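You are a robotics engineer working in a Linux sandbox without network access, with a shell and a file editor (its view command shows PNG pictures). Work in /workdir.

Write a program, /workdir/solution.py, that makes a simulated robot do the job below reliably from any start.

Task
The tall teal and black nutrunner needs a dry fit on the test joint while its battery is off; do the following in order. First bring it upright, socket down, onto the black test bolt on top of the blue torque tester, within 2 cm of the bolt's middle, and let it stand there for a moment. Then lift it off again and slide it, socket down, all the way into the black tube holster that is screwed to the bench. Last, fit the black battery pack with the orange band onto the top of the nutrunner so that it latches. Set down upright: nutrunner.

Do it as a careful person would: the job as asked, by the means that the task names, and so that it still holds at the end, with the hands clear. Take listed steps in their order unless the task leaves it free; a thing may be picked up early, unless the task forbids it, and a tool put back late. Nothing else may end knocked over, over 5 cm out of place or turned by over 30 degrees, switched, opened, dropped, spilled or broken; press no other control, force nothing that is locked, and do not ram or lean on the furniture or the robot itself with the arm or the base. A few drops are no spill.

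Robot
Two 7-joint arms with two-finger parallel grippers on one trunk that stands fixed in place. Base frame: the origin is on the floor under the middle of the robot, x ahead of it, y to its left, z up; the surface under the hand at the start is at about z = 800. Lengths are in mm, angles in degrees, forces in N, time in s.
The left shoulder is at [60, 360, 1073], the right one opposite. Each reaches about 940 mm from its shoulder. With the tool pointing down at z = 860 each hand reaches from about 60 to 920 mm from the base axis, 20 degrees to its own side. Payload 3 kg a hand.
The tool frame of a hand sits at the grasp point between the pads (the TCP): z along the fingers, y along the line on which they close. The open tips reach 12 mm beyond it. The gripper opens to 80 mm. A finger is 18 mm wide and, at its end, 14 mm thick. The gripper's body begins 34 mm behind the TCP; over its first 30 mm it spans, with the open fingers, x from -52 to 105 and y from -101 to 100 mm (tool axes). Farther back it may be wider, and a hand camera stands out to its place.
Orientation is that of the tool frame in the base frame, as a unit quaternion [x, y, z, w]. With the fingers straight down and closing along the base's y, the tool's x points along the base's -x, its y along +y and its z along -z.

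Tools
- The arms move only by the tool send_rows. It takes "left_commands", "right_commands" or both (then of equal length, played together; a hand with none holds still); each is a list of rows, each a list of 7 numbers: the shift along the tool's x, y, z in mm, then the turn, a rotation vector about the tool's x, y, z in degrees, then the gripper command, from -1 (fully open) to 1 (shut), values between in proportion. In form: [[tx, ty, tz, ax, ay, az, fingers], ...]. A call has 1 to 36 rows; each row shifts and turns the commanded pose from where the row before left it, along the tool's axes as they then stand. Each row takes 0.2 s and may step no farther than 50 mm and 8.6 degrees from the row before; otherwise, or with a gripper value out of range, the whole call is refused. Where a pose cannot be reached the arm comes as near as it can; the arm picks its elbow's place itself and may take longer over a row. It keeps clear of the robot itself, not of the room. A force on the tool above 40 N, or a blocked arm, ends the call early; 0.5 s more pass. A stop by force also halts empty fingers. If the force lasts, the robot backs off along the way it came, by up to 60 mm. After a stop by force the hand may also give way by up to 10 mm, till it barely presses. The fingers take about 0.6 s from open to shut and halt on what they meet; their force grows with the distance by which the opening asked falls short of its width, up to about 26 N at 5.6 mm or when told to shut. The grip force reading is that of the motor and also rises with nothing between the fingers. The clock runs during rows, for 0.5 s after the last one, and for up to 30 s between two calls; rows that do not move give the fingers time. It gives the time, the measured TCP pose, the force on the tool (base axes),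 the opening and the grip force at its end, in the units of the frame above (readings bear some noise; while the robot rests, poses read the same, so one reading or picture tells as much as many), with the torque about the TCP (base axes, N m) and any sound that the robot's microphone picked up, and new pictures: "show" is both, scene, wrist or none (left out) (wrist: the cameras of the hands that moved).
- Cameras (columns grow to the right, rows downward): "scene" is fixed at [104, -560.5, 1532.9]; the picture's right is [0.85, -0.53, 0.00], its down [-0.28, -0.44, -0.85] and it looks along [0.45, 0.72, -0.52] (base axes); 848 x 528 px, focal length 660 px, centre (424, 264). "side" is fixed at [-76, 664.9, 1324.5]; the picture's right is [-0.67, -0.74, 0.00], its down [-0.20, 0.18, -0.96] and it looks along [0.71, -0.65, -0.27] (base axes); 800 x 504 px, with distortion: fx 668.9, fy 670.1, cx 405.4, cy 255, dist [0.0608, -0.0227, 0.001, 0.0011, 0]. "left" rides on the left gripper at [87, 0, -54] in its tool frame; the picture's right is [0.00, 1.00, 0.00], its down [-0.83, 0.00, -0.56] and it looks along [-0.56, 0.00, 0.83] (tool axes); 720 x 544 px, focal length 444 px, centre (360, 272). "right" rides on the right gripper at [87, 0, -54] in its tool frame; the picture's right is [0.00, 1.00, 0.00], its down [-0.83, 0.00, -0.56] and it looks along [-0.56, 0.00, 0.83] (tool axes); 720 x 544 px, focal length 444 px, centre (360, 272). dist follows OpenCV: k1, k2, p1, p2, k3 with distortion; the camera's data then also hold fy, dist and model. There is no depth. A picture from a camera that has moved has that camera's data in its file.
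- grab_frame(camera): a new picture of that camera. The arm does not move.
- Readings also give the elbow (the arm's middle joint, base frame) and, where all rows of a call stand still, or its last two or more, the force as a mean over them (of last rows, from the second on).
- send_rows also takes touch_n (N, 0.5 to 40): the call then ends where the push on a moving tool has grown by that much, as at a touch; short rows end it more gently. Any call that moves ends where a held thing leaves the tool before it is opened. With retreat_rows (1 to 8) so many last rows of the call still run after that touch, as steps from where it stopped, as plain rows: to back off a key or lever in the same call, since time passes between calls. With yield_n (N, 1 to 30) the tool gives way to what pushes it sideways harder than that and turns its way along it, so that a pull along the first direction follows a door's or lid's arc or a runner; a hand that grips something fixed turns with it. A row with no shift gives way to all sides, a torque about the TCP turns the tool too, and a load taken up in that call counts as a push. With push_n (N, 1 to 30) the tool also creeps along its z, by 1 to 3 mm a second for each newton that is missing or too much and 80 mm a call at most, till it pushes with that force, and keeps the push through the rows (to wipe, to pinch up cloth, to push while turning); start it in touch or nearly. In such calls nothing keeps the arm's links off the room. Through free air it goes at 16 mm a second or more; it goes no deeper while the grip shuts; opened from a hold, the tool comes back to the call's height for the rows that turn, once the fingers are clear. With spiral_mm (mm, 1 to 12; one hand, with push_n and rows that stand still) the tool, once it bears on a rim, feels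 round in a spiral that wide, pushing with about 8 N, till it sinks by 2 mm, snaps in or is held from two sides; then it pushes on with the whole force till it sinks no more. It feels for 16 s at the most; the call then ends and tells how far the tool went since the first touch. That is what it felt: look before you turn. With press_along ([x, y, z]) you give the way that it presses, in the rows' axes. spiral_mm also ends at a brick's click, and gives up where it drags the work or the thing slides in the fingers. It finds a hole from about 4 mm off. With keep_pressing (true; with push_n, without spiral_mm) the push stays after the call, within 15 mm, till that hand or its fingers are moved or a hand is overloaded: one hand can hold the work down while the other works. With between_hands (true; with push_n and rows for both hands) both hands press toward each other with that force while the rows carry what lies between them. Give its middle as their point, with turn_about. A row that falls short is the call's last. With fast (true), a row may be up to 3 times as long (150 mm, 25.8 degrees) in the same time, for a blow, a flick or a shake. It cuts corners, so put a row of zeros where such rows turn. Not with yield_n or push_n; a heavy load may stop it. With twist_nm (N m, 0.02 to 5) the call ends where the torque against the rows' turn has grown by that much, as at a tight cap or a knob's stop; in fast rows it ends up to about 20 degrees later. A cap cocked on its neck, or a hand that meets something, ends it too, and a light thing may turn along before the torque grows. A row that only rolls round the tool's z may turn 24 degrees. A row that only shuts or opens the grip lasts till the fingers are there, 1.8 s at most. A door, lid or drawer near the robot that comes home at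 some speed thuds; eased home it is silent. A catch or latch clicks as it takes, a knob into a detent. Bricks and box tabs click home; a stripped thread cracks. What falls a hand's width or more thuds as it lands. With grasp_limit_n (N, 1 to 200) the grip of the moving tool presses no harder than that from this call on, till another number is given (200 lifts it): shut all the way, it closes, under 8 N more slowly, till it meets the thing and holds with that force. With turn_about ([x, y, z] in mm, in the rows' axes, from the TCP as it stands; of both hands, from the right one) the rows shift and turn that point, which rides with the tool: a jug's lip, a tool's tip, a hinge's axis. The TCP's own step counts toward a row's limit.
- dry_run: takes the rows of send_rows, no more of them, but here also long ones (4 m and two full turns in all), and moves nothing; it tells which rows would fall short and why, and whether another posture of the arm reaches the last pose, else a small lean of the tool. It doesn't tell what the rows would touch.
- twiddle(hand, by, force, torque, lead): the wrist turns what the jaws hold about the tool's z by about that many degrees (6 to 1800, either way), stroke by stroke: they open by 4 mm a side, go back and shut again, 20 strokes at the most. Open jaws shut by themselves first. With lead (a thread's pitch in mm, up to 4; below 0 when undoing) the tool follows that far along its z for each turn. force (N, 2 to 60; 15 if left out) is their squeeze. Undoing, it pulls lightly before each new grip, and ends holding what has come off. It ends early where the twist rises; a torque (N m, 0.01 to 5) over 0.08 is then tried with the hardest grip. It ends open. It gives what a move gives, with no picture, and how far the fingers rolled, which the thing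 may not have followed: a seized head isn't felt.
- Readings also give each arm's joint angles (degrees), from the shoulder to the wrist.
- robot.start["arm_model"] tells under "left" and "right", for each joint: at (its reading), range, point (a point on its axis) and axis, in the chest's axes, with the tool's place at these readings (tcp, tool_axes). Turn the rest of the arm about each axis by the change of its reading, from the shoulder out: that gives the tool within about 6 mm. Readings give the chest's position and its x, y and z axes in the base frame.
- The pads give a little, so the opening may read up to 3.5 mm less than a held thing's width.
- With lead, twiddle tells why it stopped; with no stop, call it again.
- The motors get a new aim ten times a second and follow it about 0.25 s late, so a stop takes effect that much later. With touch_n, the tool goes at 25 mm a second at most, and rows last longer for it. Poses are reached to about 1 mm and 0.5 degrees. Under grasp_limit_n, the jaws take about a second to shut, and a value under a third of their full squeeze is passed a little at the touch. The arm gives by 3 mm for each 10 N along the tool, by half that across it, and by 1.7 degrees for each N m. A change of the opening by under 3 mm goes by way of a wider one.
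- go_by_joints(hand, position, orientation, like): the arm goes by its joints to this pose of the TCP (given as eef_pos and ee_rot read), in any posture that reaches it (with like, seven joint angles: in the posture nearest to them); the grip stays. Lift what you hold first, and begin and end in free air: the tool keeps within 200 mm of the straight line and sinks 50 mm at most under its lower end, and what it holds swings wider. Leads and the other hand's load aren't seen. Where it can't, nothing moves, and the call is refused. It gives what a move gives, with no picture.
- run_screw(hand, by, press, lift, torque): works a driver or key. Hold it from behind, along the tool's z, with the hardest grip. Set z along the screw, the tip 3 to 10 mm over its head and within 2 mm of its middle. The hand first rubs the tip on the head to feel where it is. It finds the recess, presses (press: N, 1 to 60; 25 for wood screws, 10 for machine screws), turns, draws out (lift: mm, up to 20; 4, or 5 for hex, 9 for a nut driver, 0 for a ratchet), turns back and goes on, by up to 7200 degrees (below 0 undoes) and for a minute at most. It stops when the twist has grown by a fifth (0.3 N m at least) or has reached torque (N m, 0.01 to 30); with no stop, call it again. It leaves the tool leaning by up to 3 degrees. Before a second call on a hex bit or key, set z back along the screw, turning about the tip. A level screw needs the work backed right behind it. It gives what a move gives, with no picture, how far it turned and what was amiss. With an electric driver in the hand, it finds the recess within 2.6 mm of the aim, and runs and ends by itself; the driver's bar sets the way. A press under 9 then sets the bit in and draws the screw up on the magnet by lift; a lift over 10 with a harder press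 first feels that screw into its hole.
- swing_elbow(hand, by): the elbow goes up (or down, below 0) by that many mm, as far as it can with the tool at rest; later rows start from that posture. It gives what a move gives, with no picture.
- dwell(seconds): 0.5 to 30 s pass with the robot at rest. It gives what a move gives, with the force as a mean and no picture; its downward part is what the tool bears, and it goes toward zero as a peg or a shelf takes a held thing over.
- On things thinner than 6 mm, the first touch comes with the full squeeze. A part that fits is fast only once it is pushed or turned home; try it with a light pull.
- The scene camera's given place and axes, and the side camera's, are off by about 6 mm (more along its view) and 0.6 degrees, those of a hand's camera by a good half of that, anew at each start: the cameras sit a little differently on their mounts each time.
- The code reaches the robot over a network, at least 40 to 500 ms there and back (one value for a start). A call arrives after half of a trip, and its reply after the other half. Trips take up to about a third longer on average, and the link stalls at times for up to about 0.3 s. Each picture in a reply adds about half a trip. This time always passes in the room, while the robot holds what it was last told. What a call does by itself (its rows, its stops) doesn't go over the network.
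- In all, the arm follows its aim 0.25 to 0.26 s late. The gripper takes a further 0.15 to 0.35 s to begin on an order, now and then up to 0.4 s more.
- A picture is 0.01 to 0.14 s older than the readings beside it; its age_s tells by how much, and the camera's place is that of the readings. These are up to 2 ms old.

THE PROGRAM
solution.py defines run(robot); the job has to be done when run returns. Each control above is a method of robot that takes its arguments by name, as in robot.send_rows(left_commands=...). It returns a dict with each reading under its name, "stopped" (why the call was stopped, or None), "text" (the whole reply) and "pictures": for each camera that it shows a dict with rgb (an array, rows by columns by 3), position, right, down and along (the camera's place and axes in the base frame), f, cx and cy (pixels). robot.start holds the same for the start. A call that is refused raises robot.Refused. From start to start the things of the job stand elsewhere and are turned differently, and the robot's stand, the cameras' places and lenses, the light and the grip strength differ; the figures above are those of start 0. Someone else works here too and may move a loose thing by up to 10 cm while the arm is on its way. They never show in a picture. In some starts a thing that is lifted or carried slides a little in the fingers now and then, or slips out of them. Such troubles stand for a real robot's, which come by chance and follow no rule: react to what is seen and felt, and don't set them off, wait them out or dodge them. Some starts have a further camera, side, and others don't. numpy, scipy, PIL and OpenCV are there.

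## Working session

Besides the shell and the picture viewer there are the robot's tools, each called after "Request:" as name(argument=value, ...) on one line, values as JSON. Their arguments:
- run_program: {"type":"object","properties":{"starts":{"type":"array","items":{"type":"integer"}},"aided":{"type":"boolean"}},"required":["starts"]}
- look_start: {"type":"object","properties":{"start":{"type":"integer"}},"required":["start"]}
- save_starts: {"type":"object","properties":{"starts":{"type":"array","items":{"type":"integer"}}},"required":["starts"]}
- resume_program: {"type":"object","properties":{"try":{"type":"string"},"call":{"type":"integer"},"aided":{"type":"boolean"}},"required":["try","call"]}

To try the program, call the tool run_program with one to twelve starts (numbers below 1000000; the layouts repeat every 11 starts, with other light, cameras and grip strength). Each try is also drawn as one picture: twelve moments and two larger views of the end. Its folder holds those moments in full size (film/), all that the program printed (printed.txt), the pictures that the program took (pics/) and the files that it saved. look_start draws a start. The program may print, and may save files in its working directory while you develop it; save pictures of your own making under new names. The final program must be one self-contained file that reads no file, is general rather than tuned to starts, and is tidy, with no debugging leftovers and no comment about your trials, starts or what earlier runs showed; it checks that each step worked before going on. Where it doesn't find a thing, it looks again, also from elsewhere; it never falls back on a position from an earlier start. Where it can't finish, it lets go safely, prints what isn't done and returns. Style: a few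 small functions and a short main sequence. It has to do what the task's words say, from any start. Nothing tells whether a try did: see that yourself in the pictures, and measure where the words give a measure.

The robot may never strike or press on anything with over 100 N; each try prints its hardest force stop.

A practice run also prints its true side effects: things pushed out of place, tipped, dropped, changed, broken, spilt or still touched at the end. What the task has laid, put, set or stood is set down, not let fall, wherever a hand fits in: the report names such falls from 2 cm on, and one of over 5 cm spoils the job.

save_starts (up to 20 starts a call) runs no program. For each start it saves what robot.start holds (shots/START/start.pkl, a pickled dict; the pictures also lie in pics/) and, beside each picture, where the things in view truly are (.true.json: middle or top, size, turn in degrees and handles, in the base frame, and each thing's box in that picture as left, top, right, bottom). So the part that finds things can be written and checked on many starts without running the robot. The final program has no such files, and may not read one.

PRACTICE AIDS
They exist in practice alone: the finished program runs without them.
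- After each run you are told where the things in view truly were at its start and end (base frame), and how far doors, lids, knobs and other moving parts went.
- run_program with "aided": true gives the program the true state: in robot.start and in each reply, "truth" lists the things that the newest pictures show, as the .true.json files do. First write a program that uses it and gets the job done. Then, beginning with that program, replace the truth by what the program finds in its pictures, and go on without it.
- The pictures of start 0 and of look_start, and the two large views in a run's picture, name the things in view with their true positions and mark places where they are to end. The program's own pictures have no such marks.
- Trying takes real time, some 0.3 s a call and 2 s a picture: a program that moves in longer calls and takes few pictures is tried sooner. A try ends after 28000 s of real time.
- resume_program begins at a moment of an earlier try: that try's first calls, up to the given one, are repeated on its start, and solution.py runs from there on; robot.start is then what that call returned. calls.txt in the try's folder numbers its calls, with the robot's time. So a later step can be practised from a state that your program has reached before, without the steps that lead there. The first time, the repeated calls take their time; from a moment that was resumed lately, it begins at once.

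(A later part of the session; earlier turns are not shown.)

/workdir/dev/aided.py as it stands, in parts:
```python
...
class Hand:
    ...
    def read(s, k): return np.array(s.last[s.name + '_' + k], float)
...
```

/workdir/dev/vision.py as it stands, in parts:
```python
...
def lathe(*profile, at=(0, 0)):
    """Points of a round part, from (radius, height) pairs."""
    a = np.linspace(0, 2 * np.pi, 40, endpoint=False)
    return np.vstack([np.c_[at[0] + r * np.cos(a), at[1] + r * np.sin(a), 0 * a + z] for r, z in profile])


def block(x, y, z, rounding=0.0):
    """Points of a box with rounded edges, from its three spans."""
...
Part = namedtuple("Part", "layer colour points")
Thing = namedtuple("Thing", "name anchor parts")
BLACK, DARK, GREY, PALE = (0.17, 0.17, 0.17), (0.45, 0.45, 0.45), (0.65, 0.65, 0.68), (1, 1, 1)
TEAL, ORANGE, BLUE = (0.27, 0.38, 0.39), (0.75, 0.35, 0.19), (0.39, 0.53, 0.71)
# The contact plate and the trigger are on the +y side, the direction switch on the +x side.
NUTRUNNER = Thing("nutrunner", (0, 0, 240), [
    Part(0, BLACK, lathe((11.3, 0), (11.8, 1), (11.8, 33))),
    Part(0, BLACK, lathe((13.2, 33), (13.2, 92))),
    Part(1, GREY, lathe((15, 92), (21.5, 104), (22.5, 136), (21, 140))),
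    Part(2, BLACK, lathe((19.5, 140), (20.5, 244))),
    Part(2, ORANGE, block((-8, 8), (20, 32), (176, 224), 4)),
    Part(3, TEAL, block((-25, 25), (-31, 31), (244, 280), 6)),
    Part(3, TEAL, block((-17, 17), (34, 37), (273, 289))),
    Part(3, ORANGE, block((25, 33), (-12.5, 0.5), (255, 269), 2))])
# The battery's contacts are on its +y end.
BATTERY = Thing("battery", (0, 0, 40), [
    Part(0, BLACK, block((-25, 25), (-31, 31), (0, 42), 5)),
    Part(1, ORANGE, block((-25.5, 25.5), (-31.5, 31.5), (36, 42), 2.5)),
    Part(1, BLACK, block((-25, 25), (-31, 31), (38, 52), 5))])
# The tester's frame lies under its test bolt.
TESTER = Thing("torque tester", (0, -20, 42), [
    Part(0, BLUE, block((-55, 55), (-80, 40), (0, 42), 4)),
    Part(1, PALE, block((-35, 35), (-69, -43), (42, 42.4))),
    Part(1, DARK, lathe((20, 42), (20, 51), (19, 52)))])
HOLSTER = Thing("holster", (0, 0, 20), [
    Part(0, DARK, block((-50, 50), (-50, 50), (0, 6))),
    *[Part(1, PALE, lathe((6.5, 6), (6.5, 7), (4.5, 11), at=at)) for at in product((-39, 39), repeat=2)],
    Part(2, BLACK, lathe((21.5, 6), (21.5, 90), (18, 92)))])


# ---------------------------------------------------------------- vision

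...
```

```bash
cd /workdir; cat dev/aided.py; cat dev/vt.py; cat dev/t1.py; cat dev/dims.py
```

```text
import numpy as np, cv2, pickle
from scipy.spatial.transform import Rotation as Rot
np.set_printoptions(precision=1, suppress=True, linewidth=200)
def down(yaw=0.0, pitch=0.0):
    return Rot.from_euler('z', yaw, degrees=True) * Rot.from_euler('y', 180 - pitch, degrees=True)
def wrap(a, mid=0., span=360.): return (a - mid + span / 2) % span - span / 2 + mid
class Hand:
    def __init__(s, robot, name):
        s.robot, s.name, s.last, s.grip, s.n = robot, name, robot.start, -1.0, 0
        s.aim = np.r_[s.pos, 0., 0.]; s.R = s.rot
    def read(s, k): return np.array(s.last[s.name + '_' + k], float)
    @property
    def pos(s): return s.read('eef_pos')
    @property
    def rot(s): return Rot.from_quat(s.read('ee_rot'))
    def log(s, tag):
        r = s.last; n = s.name
        extra = [l[:150] for l in r['text'].split('\n') if not l.startswith(('left_', 'right_', 'chest', 'time_s', 'left joints', 'right joints'))]
        print(tag, 't', r['time_s'], 'pos', s.pos, 'err', s.pos - s.aim[:3], (s.rot * s.R.inv()).as_rotvec(degrees=True), 'F', r.get(n + '_mean force', r[n + '_contact_force']), 'M', r[n + '_moment'], 'gap', r[n + '_finger_gap'], r[n + '_grasp_force'], extra)
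    def rows(s, rows, **kw):
        s.last = s.robot.send_rows(**{s.name + '_commands': [[float(v) for v in r] for r in rows]}, **kw)
    def move(s, p, yaw=None, pitch=None, step=35., turn=7., tag='mv', **kw):
        goal = np.r_[p, s.aim[3] if yaw is None else yaw, s.aim[4] if pitch is None else pitch]
        d = goal - s.aim
        n = int(max(1, np.ceil(np.linalg.norm(d[:3]) / step), np.ceil(np.linalg.norm(d[3:]) / turn)))
        rows = []; p0 = s.pos
        for i in range(1, n + 1):
            R = down(*(s.aim[3:] + d[3:] * i / n))
            rows.append([*s.R.inv().apply(d[:3] / n), *(s.R.inv() * R).as_rotvec(degrees=True), s.grip]); s.R = R
        rows += [[0] * 6 + [s.grip]] * 3
        for i in range(0, len(rows), 36):
            s.rows(rows[i:i + 36], **kw)
            if s.last['stopped']: break
        if s.last['stopped']:
            t = np.clip((s.pos - p0) @ d[:3] / (d[:3] @ d[:3] + 1e-9), 0, 1)
            goal = s.aim + t * d; s.R = down(*goal[3:])
        s.aim = goal
        s.log(tag)
        return not s.last['stopped']
    def fingers(s, g, n=5):
        s.grip = g; s.rows([[0] * 6 + [g]] * n); s.log('fingers')
    def shot(s, tag):
        s.rows([[0] * 6 + [s.grip]], show='wrist'); r = s.last
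        pic = dict(r['pictures'][s.name]); pic['truth'] = r.get('truth'); pic['tcp'] = s.pos; pic['quat'] = s.rot.as_quat(); pic['aim'] = s.aim; pic['gap'] = s.read('finger_gap')
        pickle.dump(pic, open(f'shot_{s.n:02d}_{tag}.pkl', 'wb')); s.n += 1
        T = {x['name']: x for x in r['truth']}
        for k in ('cordless nutrunner', 'battery pack'):
            if k in T: print('     T', tag, k, T[k]['centre'], T[k]['yaw'], T[k]['tilt'], 'in hand', s.rot.inv().apply(T[k]['centre'] - s.pos))
        s.T = {**getattr(s, 'T', {}), **T}
        return s.T
    def look(s, target, dist, yaw, pitch, tag):
        R = down(yaw, pitch)
        s.move(np.asarray(target, float) - R.apply(np.array([-0.5625, 0, 0.8268]) * dist + [87, 0, -54]), yaw, pitch)
        return s.shot(tag)
N, B = 'cordless nutrunner', 'battery pack'
def heading(p): return np.degrees(np.arctan2(p[1] - 360, p[0] - 60))
def fwd(yaw): return np.array([-np.sin(np.radians(yaw)), np.cos(np.radians(yaw)), 0])
def bear(L):
    for i in range(5):
        L.move(L.aim[:3] - [0, 0, 1.5], tag='bear')
        if L.read('mean force')[2] > -2: break
def release(L):
    L.rows([[0] * 6 + [g] for g in (-.6, -.65, -.7, -.75, -.8, -.9, -1, -1)]); L.grip = -1; L.log('open')
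def seat(L, xy, hover, home, tag):
    for k, off in enumerate([(0,0),(0,0),(1.2,0),(0,1.2),(-1.2,0),(0,-1.2),(1.5,1.5),(-1.5,1.5),(-1.5,-1.5),(1.5,-1.5)]):
        c = np.array(L.shot(tag)[N]['centre']) - [0, 0, 140]
        if L.read('finger_gap') < 30: return False
        L.move(L.aim[:3] + np.r_[xy + np.array(off), hover] - c, step=10)
        if k == 0: L.shot(tag + 'hover')
        L.move(L.aim[:3] + [0, 0, home - hover - 6], step=2.5, touch_n=5, tag='touch')
        z = L.shot(tag + 'touch')[N]['centre'][2] - 140
        if z < home + 3: return True
        hover = z + 5
        L.move(L.aim[:3] + [0, 0, 5])
def run(robot):
    try: main(robot)
    finally: print(' ' * 3000)
def main(robot):
    L, R = Hand(robot, 'left'), Hand(robot, 'right')
    L.T = {x['name']: x for x in robot.start['truth']}
    R.move([380, -560, 1250])
    L.move([420,140,1390],0,-20); T = L.shot('survey')
    bolt = np.array(T['torque tester']['centre']) + [20, 0, 34]; hol = np.array(T['tool holster']['top'])
    mid = (bolt + hol) / 2
    L.look(mid - [40,0,0], 430, -15, -15, 'c1'); L.look(mid, 440, -90, -10, 'c2'); L.look(mid, 450, 55, 0, 'c3')
    n = L.T[N]; yaw = wrap(n['yaw'], heading(n['centre']) - 30, 180)
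    L.move([*n['centre'][:2], 1200], yaw, 5); n = L.shot('n1')[N]
    for k in range(3):
        g = np.array([*n['centre'][:2], 1125]) + 3.5 * fwd(n['yaw']); yaw = wrap(n['yaw'], yaw, 180)
        L.move(g, yaw); m = L.shot('n2')[N]
        if m['centre'] == n['centre']: break
        n = m
    L.move([*g[:2], 1067], touch_n=3, step=5); L.shot('n3'); L.fingers(1); L.shot('n4')
    L.move([*g[:2], 1150], step=12); L.shot('lifted')
    L.move([*bolt[:2], 1150], heading(bolt), step=25, turn=5)
    if not seat(L, bolt[:2], 868, 855, 'bolt'): return print('FAILED bolt')
    bear(L); release(L); robot.dwell(seconds=2)
    if L.shot('stand')[N]['tilt'] > 3: return print('FELL')
    L.fingers(1); L.move(L.aim[:3] + [0, 0, 25], step=8)
    L.move(L.aim[:3] + [-25, 45, 30], step=20)
    L.move([*hol[:2], 1180], L.aim[3] + wrap(-100 - L.shot('mid')[N]['yaw'], 0), step=25, turn=5)
    if not seat(L, hol[:2], 903, 815, 'hol'): return print('FAILED holster')
    bear(L); release(L); L.shot('in'); L.move(L.aim[:3] + [0, 0, 80], step=15); n = L.shot('holstered')[N]
    L.move([450, 0, 1170], -20, 0); b = L.shot('b0')[B]
    L.move([*b['centre'][:2], 1000], b['yaw'] + 90); b = L.shot('b1')[B]
    for k in range(3):
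        L.move([*b['centre'][:2], 900], b['yaw'] + 90); m = L.shot('b2')[B]
        if m['centre'] == b['centre']: break
        b = m
    L.move([*b['centre'][:2], 830], touch_n=4, step=5); L.shot('b3'); L.fingers(1); L.shot('b4')
    L.move([*b['centre'][:2], 900], step=15); L.shot('b5')
    L.move([550, 50, 1140]); 
    goal = np.array([*n['centre'][:2], 1135]) - 20 * fwd(n['yaw'])
    L.move(goal + [0, 0, 4], n['yaw'] + 90); b = L.shot('bover')[B]
    if L.read('finger_gap') < 30: return print('LOST battery')
    L.move(L.aim[:3] + goal - b['centre']); L.move(L.aim[:3] - [0, 0, 25], step=1.5, touch_n=2); L.shot('btouch')
    L.move(L.aim[:3] + 21 * fwd(n['yaw']), step=1.5, touch_n=6); L.shot('bslid')
    L.fingers(-1); L.move(L.aim[:3] + [0, 0, 50]); L.move(L.aim[:3] + [-100, 0, 10]); L.shot('end')
import sys,pickle,glob,time,json,builtins
sys.path.insert(0,'/workdir/dev')
import numpy as np
np.set_printoptions(precision=2,suppress=True,linewidth=180)
def fmt(a):
    if hasattr(a,'tilt'): return f'{a.p} yaw {wrap(a.yaw):.1f} tilt {a.tilt:.1f}'
    if isinstance(a,(float,np.floating)): return f'{a:.2f}'
    return str(a)
LOG=[]
def DEBUG(*a):
    LOG.append(a)
    if builtins.VERB: print('  ',*map(fmt,a))
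builtins.DEBUG=DEBUG; builtins.VERB=True
from vision import *
import vision
def load(f,mount=Pose()):
    p=pickle.load(open(f,'rb'))
    if p['rgb'].ndim==1: p['rgb']=cv2.imdecode(p['rgb'],1)
    tool=Pose(p['tcp'],Rotation.from_quat(p['quat']).as_matrix())
    v=View(p,mount,tool,float(p.get('gap',80))); v.raw=p['rgb']; v.tool=tool; v.T={t['name']:t for t in p.get('truth') or []}; v.file=f
    return v
def true_pose(T,thing):
    if thing is NUTRUNNER: t=T['cordless nutrunner']; return upright(np.array(t['centre'])-140*Z,t['yaw'])
    if thing is BATTERY: t=T['battery pack']; return upright(np.array(t['centre'])-26*Z,t['yaw'])
    if thing is TESTER: t=T['torque tester']; return upright(np.array(t['centre'])+[20,0,-26],t['yaw'])
    t=T['tool holster']; return upright(np.array(t['top'])-12*Z,t['yaw'])
def draw(v,items,z=3,crop=True,size=(600,600)):
    im=cv2.resize((255*(v.raw[:,:,::-1]/255.)**.65).astype(np.uint8),None,fx=z,fy=z,interpolation=cv2.INTER_CUBIC); A=[]
    for th,po in items:
        P,n=outline(v,th,po)
        if not len(P): continue
        m,c,w=edges(v,P,n,1); q=(v.project(P)+.5)*z-.5; A.append(q)
        for a,mm,cc,ww in zip(q,m,c,w): cv2.circle(im,tuple(np.round(a).astype(int)),2,(0,255,0) if abs(mm)<.5*ww and cc>.2 else (0,0,255),-1)
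    if crop and A:
        A=np.vstack(A); c=(A.min(0)+A.max(0))/2; h=np.ptp(A,axis=0).max()+40
        s=size[0]/h; return cv2.warpAffine(im,np.array([[s,0,size[0]/2-s*c[0]],[0,s,size[1]/2-s*c[1]]]),size,flags=cv2.INTER_AREA)
    return cv2.resize(im,size,interpolation=cv2.INTER_AREA)
def sheet(ims,n=3,f='a'):
    while len(ims)%n: ims.append(ims[0]*0)
    cv2.imwrite(f'/workdir/pics/{f}.png',np.vstack([np.hstack(ims[i:i+n]) for i in range(0,len(ims),n)]))
def mv(m): return np.r_[m.p,Rotation.from_matrix(m.R).as_rotvec(degrees=True)]
from vt import *
F=sorted(glob.glob('/workdir/runs/014_start3/shot_*')); V=[load(f) for f in F[:14]]
TH=[TESTER,HOLSTER,NUTRUNNER,BATTERY]; P=[]
for th in TH:
    t=time.time(); P.append(search(V[0],th,[upright(800*Z,a) for a in range(0,360,20)])); print(time.time()-t)
for v in V[:5]: v.hide(NUTRUNNER,P[2])
(a,b),m=fit(V[:4],TH[:2],P[:2],np.array([20,20,3,.01,.01,20]),np.array([3,3,3,.35,.35,.35]))
print(fmt(a),fmt(b),mv(m),[support(v,th,p) for v in V[:4] for th,p in zip(TH,(a,b))])
V=[load(f,m) for f in F[:14]]
ims=[draw(V[1],[(TESTER,a)]),draw(V[3],[(HOLSTER,b)])]
for k in (4,5):
    n=refine(V[k],NUTRUNNER,[P[2]],30); ims.append(draw(V[k],[(NUTRUNNER,n or P[2])]))
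bb=refine(V[6],BATTERY,[P[3]],30); ims.append(draw(V[6],[(BATTERY,bb or P[3])]))
h=V[7].tool.inverse()*n
for k in (7,8,9,10,11):
    (q,),_=fit([V[k]],[NUTRUNNER],[V[k].tool*h],np.array([3,3,3,3,3,1.])); h=V[k].tool.inverse()*q
    print(fmt(q),q([0,0,140]),V[k].T['cordless nutrunner']['centre'],support(V[k],NUTRUNNER,q),h.p,h([0,0,267]))
    if k==9: ims.append(draw(V[k],[(NUTRUNNER,q)]))
sheet(ims)
from vt import *
D=dict(sr=11.8,sz=0,hr=13.2,c0=15,c1r=21.5,c1z=104,c2r=22.5,c2z=134,g0r=19.5,g0z=138,g1r=20.5,tx=8,ty=32,tz0=176,tz1=224,hx=25,hy=31,hz0=244,hrr=6,px=17,py0=34,py1=37,pz0=273,pz1=289,wx=33,wy0=-12.5,wy1=.5,wz0=255,wz1=269,
 bx=25,by=31,br=5,ox=25.5,oy=31.5,oz0=36,oz1=42,orr=2.5,
 Tx=53,Ty0=-80,Ty1=37,Tz=42,Tr=4,Lx=35,Ly0=-69,Ly1=-43,Dr=20,Dz=52,Hx=50,Hz=6,Wr=6.5,Wa=39,Wz=11,Ur=21.5,Uz=90)
def build(d):
    g=type('o',(),d)
    return [NUTRUNNER._replace(parts=[
    Part(0, BLACK, lathe((g.sr, g.sz), (g.sr, 33))),
    Part(0, BLACK, lathe((g.hr, 33), (g.hr, 92))),
    Part(1, GREY, lathe((g.c0, 92), (g.c1r, g.c1z), (g.c2r, g.c2z))),
    Part(2, BLACK, lathe((g.g0r, g.g0z), (g.g1r, 244))),
    Part(2, ORANGE, block((-g.tx, g.tx), (20, g.ty), (g.tz0, g.tz1), 4)),
    Part(3, TEAL, block((-g.hx, g.hx), (-g.hy, g.hy), (g.hz0, 280), g.hrr)),
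    Part(3, TEAL, block((-g.px, g.px), (g.py0, g.py1), (g.pz0, g.pz1))),
    Part(3, ORANGE, block((25, g.wx), (g.wy0, g.wy1), (g.wz0, g.wz1), 2))]),
    BATTERY._replace(parts=[
    Part(0, BLACK, block((-g.bx, g.bx), (-g.by, g.by), (0, 42), g.br)),
    Part(1, ORANGE, block((-g.ox, g.ox), (-g.oy, g.oy), (g.oz0, g.oz1), 2.4)),
    Part(2, BLACK, np.maximum(block((-g.bx, g.bx), (-g.by, g.by), (20, 52), g.br),(-99,-99,g.oz1)))]),
    TESTER._replace(parts=[
    Part(0, BLUE, block((-g.Tx, g.Tx), (g.Ty0, g.Ty1), (0, g.Tz), g.Tr)),
    Part(1, PALE, block((-g.Lx, g.Lx), (g.Ly0, g.Ly1), (g.Tz, g.Tz+.4))),
    Part(1, DARK, lathe((g.Dr, g.Tz), (g.Dr, g.Dz-1), (g.Dr-1, g.Dz)))]),
    HOLSTER._replace(parts=[
    Part(0, DARK, block((-g.Hx, g.Hx), (-g.Hx, g.Hx), (0, g.Hz))),
    *[Part(1, PALE, lathe((g.Wr, g.Hz), (g.Wr, g.Hz+1), (4.5, g.Wz), at=at)) for at in product((-g.Wa, g.Wa), repeat=2)],
    Part(2, BLACK, lathe((g.Ur, g.Hz), (g.Ur, g.Uz)))])]
R='/workdir/runs/'
G=[[R+f'003_start0/shot_{t}.pkl' for t in ['top90','top60','topb','side','up','hol','hol2','tes']]+[R+f'004_start0/shot_{t}.pkl' for t in ['above','down']],
   [R+f'003_start0/shot_{t}.pkl' for t in ['b90','b40','b40s','b40t','side2']],
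   sorted(glob.glob(R+'014_start3/shot_*'))[:7]]
G=[[load(f) for f in g] for g in G]
extra=load(R+'010_start0/shot_bat.pkl'); extra.only=1; G[0].append(extra)
TH0=[NUTRUNNER,BATTERY,TESTER,HOLSTER]; PO=[]
for g in G:
    T={}
    for v in g: T={**v.T,**T}
    PO.append([true_pose(T,t) for t in TH0])
keys=list(D); D0=dict(D); nk=len(keys); M=[Pose() for g in G]
for reach in (6,4,2.5,2,1.5,1.2,1,1):
    TH=build(D); PERT=[build({**D,k:D[k]+.1}) for k in keys]
    nv=sum(map(len,G)); N=nk+12*len(G)+6*nv; rows=[]; iv=0
    for gi,g in enumerate(G):
        for v in g:
            keep=v.clear.copy()
            for ti,th in enumerate(TH):
                if getattr(v,'only',ti)!=ti: continue
                if ti==1 and not hasattr(v,'only') and v.camera.inverse()(PO[gi][0]([0,0,280]))[2]>30: v.hide(TH[0],PO[gi][0])
                po=PO[gi][ti]
                if v.camera.inverse()(po(th.anchor))[2]<50: continue
                t=edge_terms(v,th,po,reach)
                if not len(t): continue
                P,n=outline(v,th,po); px=v.project(P); J=np.zeros((len(t),N))
                sup=np.array([(n@v.project(po(p.points)).T).max(1) for p in th.parts]); own=abs(sup-(n*px).sum(1)).argmin(0)
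                for ki in range(nk):
                    for pi,p in enumerate(PERT[ki][ti].parts):
                        if p.points.shape==th.parts[pi].points.shape and np.allclose(p.points,th.parts[pi].points): continue
                        s=own==pi; J[s,ki]=((n[s]@v.project(po(p.points)).T).max(1)-sup[pi,s])/.1
                J[:,nk+12*gi:nk+12*gi+6]=t[:,9:]
                if ti==0: J[:,nk+12*gi+6:nk+12*gi+12]=t[:,3:9]
                J[:,nk+12*len(G)+6*iv:][:,:6]=t[:,9:]
                rows.append(np.c_[t[:,:3],J])
            v.clear=keep; iv+=1
    rows=np.vstack(rows); miss,clear,width=rows[:,:3].T
    sl=np.r_[np.full(nk,2.),np.tile([3,3,3,.4,.4,.4,.3,.3,.001,.001,.001,.3],len(G)),np.tile([.1,.1,.1,.02,.02,.02],nv)]
    S=rows[:,3:]*sl; st=np.zeros(N); moved=np.r_[[(D[k]-D0[k])/2 for k in keys],np.zeros(N-nk)]
    for sc in (1,.6,.4,.3):
        W=S.T*clear/(1+((miss-S@st)/(sc*width))**2)/width**2*4
        st=np.linalg.solve(W@S+np.eye(N),W@miss-moved)
    st*=sl
    for k,d in zip(keys,st): D[k]+=d
    iv=0
    for gi,g in enumerate(G):
        d=st[nk+12*gi:]; c=Pose(d[:3],spin(d[3:6])); M[gi]=M[gi]*c
        PO[gi][0]=Pose(PO[gi][0].p+d[6:9],spin(d[9:12])@PO[gi][0].R)
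        for v in g:
            e=st[nk+12*len(G)+6*iv:]; v.camera=v.camera*c*Pose(e[:3],spin(e[3:6])); iv+=1
print({k:round(float(x),1) for k,x in D.items()})
for m,p in zip(M,PO): print(mv(m),fmt(p[0]))
TH=build(D)
sheet([draw(G[g][v],[(TH[t],PO[g][t])],size=(500,500)) for g,v,t in [(0,2,0),(0,9,0),(2,5,0),(1,3,1),(0,7,2),(2,3,3)]])
```

View /workdir/pics/a.png

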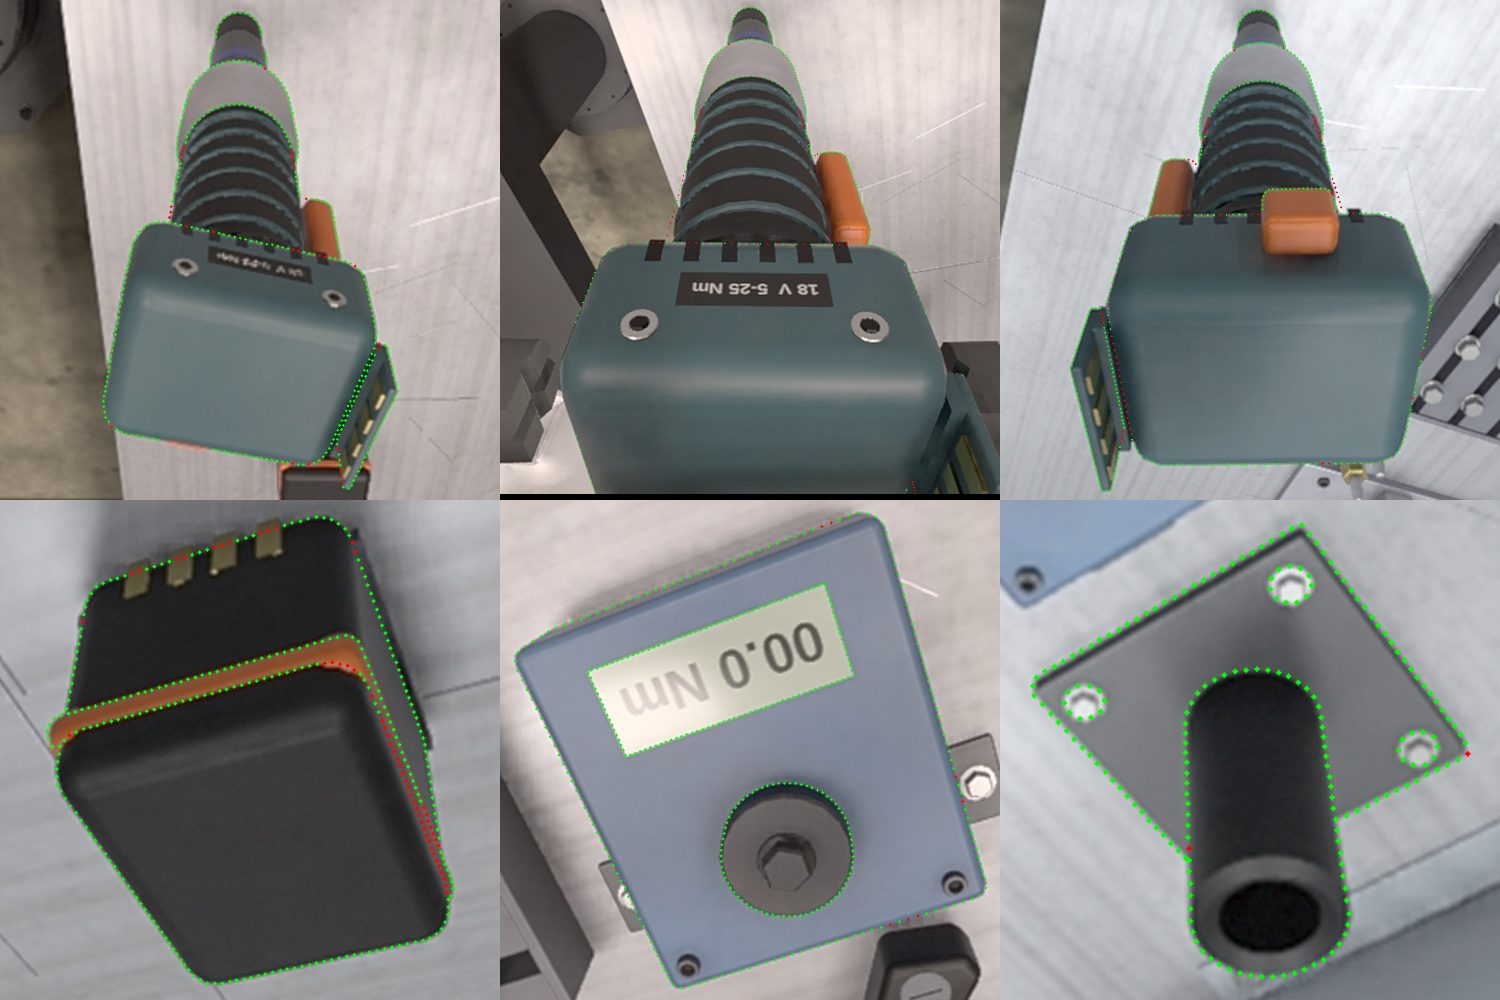

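```bash
cd /workdir/dev; python - <<'E'
s=open('vision.py').read()
a=s.index('NUTRUNNER = Thing'); b=s.index('# ---------------------------------------------------------------- vision')
s=s[:a]+'''NUTRUNNER = Thing("nutrunner", (0, 0, 240), [
    Part(0, BLACK, lathe((11.6, 0), (11.6, 33))),
    Part(0, BLACK, lathe((13.1, 33), (13.1, 92))),
    Part(1, GREY, lathe((14.2, 92), (21.7, 104), (22.9, 139))),
    Part(2, BLACK, lathe((19.9, 145.4), (21.5, 190), (21.5, 244))),
    Part(2, ORANGE, block((-7.7, 7.7), (20, 32.2), (178.4, 222), 4)),
    Part(3, TEAL, block((-24.9, 24.9), (-30.8, 30.8), (244.4, 280), 7.5)),
    Part(3, TEAL, block((-16.7, 16.7), (32.5, 34.3), (271.8, 289.3))),
    Part(3, ORANGE, block((25, 33.5), (-12.9, 1), (254.6, 268.2), 2))])
# The battery's contacts are on its +y end.
BATTERY = Thing("battery", (0, 0, 40), [
    Part(0, BLACK, block((-24.7, 24.7), (-30.7, 30.7), (0, 42), 6)),
    Part(1, ORANGE, block((-25.3, 25.3), (-31.2, 31.2), (36.7, 42.3), 2.4)),
    Part(2, BLACK, block((-24.7, 24.7), (-30.7, 30.7), (39.9, 52), 6))])
# The tester's frame lies under its test bolt.
TESTER = Thing("torque tester", (0, -20, 40), [
    Part(0, BLUE, block((-54.8, 54.8), (-79.9, 39.8), (0, 40), 4.3)),
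    Part(1, PALE, block((-35, 35), (-68.1, -42.1), (40, 40.5))),
    Part(1, DARK, lathe((19.6, 40), (19.6, 51.2), (18.6, 52.2)))])
HOLSTER = Thing("holster", (0, 0, 20), [
    Part(0, DARK, block((-49.8, 49.8), (-49.8, 49.8), (0, 7.5))),
    *[Part(1, PALE, lathe((6.2, 7.5), (6.2, 8.5), (4.5, 11), at=at)) for at in product((-38, 38), repeat=2)],
    Part(2, BLACK, lathe((21.4, 7.5), (21.4, 93.7)))])


'''+s[b:]
open('vision.py','w').write(s)
E
python t1.py
```

```text
   refine torque tester 0.94 0.66 [751.53  75.12 800.02] yaw -89.9 tilt 0.0
3.1600282192230225
   refine holster 1.00 0.91 [771.32 220.81 800.  ] yaw 0.4 tilt 0.0
2.9616506099700928
   refine nutrunner 0.96 0.71 [488.85  29.5  799.96] yaw 113.6 tilt 0.0
3.106112241744995
   refine battery 0.86 0.80 [ 531.37 -150.48  800.  ] yaw 90.5 tilt 0.0
2.418710231781006
[750.39  74.94 799.92] yaw -89.9 tilt 0.0 [770.27 220.07 800.03] yaw 0.1 tilt 0.0 [ 0.43  1.62  1.02  0.16 -0.02  0.14] [np.float64(0.9456770837316484), np.float64(1.0), np.float64(0.8590789942208478), np.float64(0.9991778709853439), np.float64(0.9664788024771369), np.float64(1.0), np.float64(0.9329552133399921), np.float64(0.9893674890007714)]
   refine nutrunner 0.86 0.72 [488.93  30.21 800.05] yaw 113.4 tilt 0.0
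   refine nutrunner 0.86 0.82 [488.77  30.2  799.74] yaw 113.4 tilt 0.0
   refine battery 0.25 0.06 [541.02 -83.45 800.  ] yaw 105.4 tilt 0.0
[488.48  29.91 799.68] yaw 113.1 tilt 0.2 [487.96  29.68 939.68] [488.0, 30.0, 940.0] 0.8985936986736849 [ 24.35   2.18 266.22] [1.1  1.74 0.23]
[486.16  31.63 883.99] yaw 113.0 tilt 0.2 [ 485.69   31.47 1023.99] [486.0, 31.0, 1024.0] 0.9105481867872656 [ 24.62   2.48 266.28] [1.17 1.75 0.31]
[755.88  72.27 882.61] yaw 157.3 tilt 1.5 [ 753.57   75.14 1022.57] [754.0, 75.0, 1022.0] 0.8680265848985736 [ 19.26  -0.99 265.93] [ 1.36  1.74 -0.45]
[750.05  71.75 870.25] yaw 157.3 tilt 1.5 [ 747.76   74.58 1010.2 ] [748.0, 74.0, 1010.0] 0.8637727408083773 [ 19.23  -0.89 266.  ] [ 1.28  1.78 -0.38]
[749.17  71.7  860.87] yaw 157.2 tilt 1.4 [ 747.13   74.44 1000.83] [747.0, 74.0, 1001.0] 0.8302920821828684 [ 19.74  -0.94 266.04] [ 1.27  1.76 -0.31]
```

View /workdir/pics/a.png

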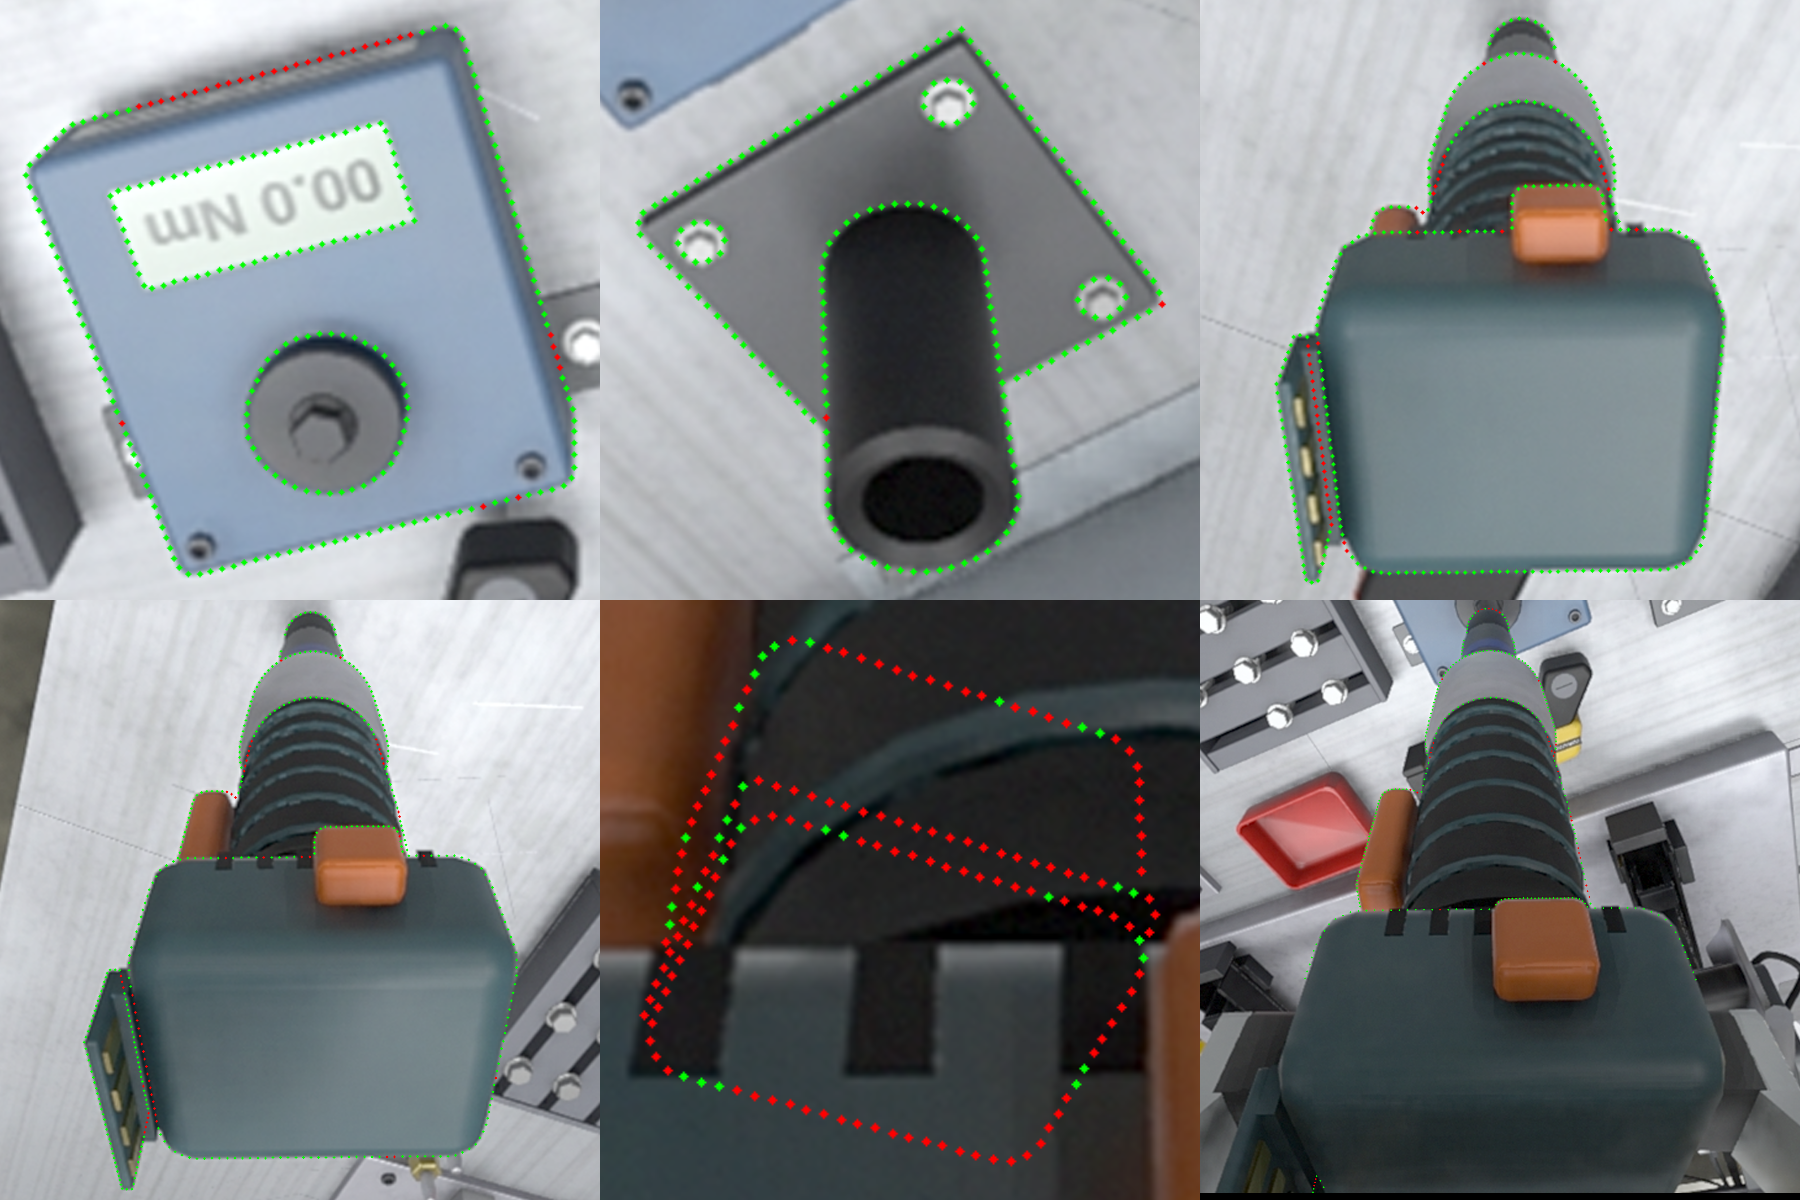

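```bash
cd /workdir; sed -n 1,200p runs/013_start2/printed.txt | cut -c1-260 | tail -62; head -c 1500 runs/013_start2/calls.txt
```

```text
mv t 4.4 pos [ 380.6 -561.  1250.1] err [ 0.6 -1.   0.1] [0. 0. 0.] F [-0.04, -0.33, 0.2] M [-0.03, 0.0, 0.0] gap 79.8 0.0 []
mv t 6.9 pos [ 543.2  209.2 1363.7] err [-15.9  89.2 -42.9] [  0.1 -10.8   0.1] F [-0.4, 0.8, 0.1] M [-0.02, -0.03, -0.02] gap 80.1 0.0 ['left hand out of reach, approached as far as the arm can: row 7 (row 7: the arm is stretched; short by 4.0 mm and 0.0 degr
Traceback (most recent call last):
  File "solution.py", line 79, in run
    T = L.look([520, 120, 800], 700, 0, -34, 'survey')
  File "solution.py", line 54, in look
    return s.shot(tag)
           ~~~~~~^^^^^
  File "solution.py", line 44, in shot
    pic = dict(r['pictures'][s.name]); pic['truth'] = r.get('truth'); pic['tcp'] = s.pos; pic['quat'] = s.rot.as_quat(); pic['aim'] = s.aim; pic['gap'] = s.read('finger_gap')
                                                                                   ^^^^^
  File "solution.py", line 13, in pos
    def pos(s): return s.read('eef_pos')
                       ~~~~~~^^^^^^^^^^^
  File "solution.py", line 11, in read
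    def read(s, k): return np.array(s.last[s.name + '_' + k], float)
                                    ~~~~~~^^^^^^^^^^^^^^^^^^
KeyError: 'left_eef_pos'
1 4.4 s send_rows
2 6.9 s send_rows
3 7.0 s grab_frame
```

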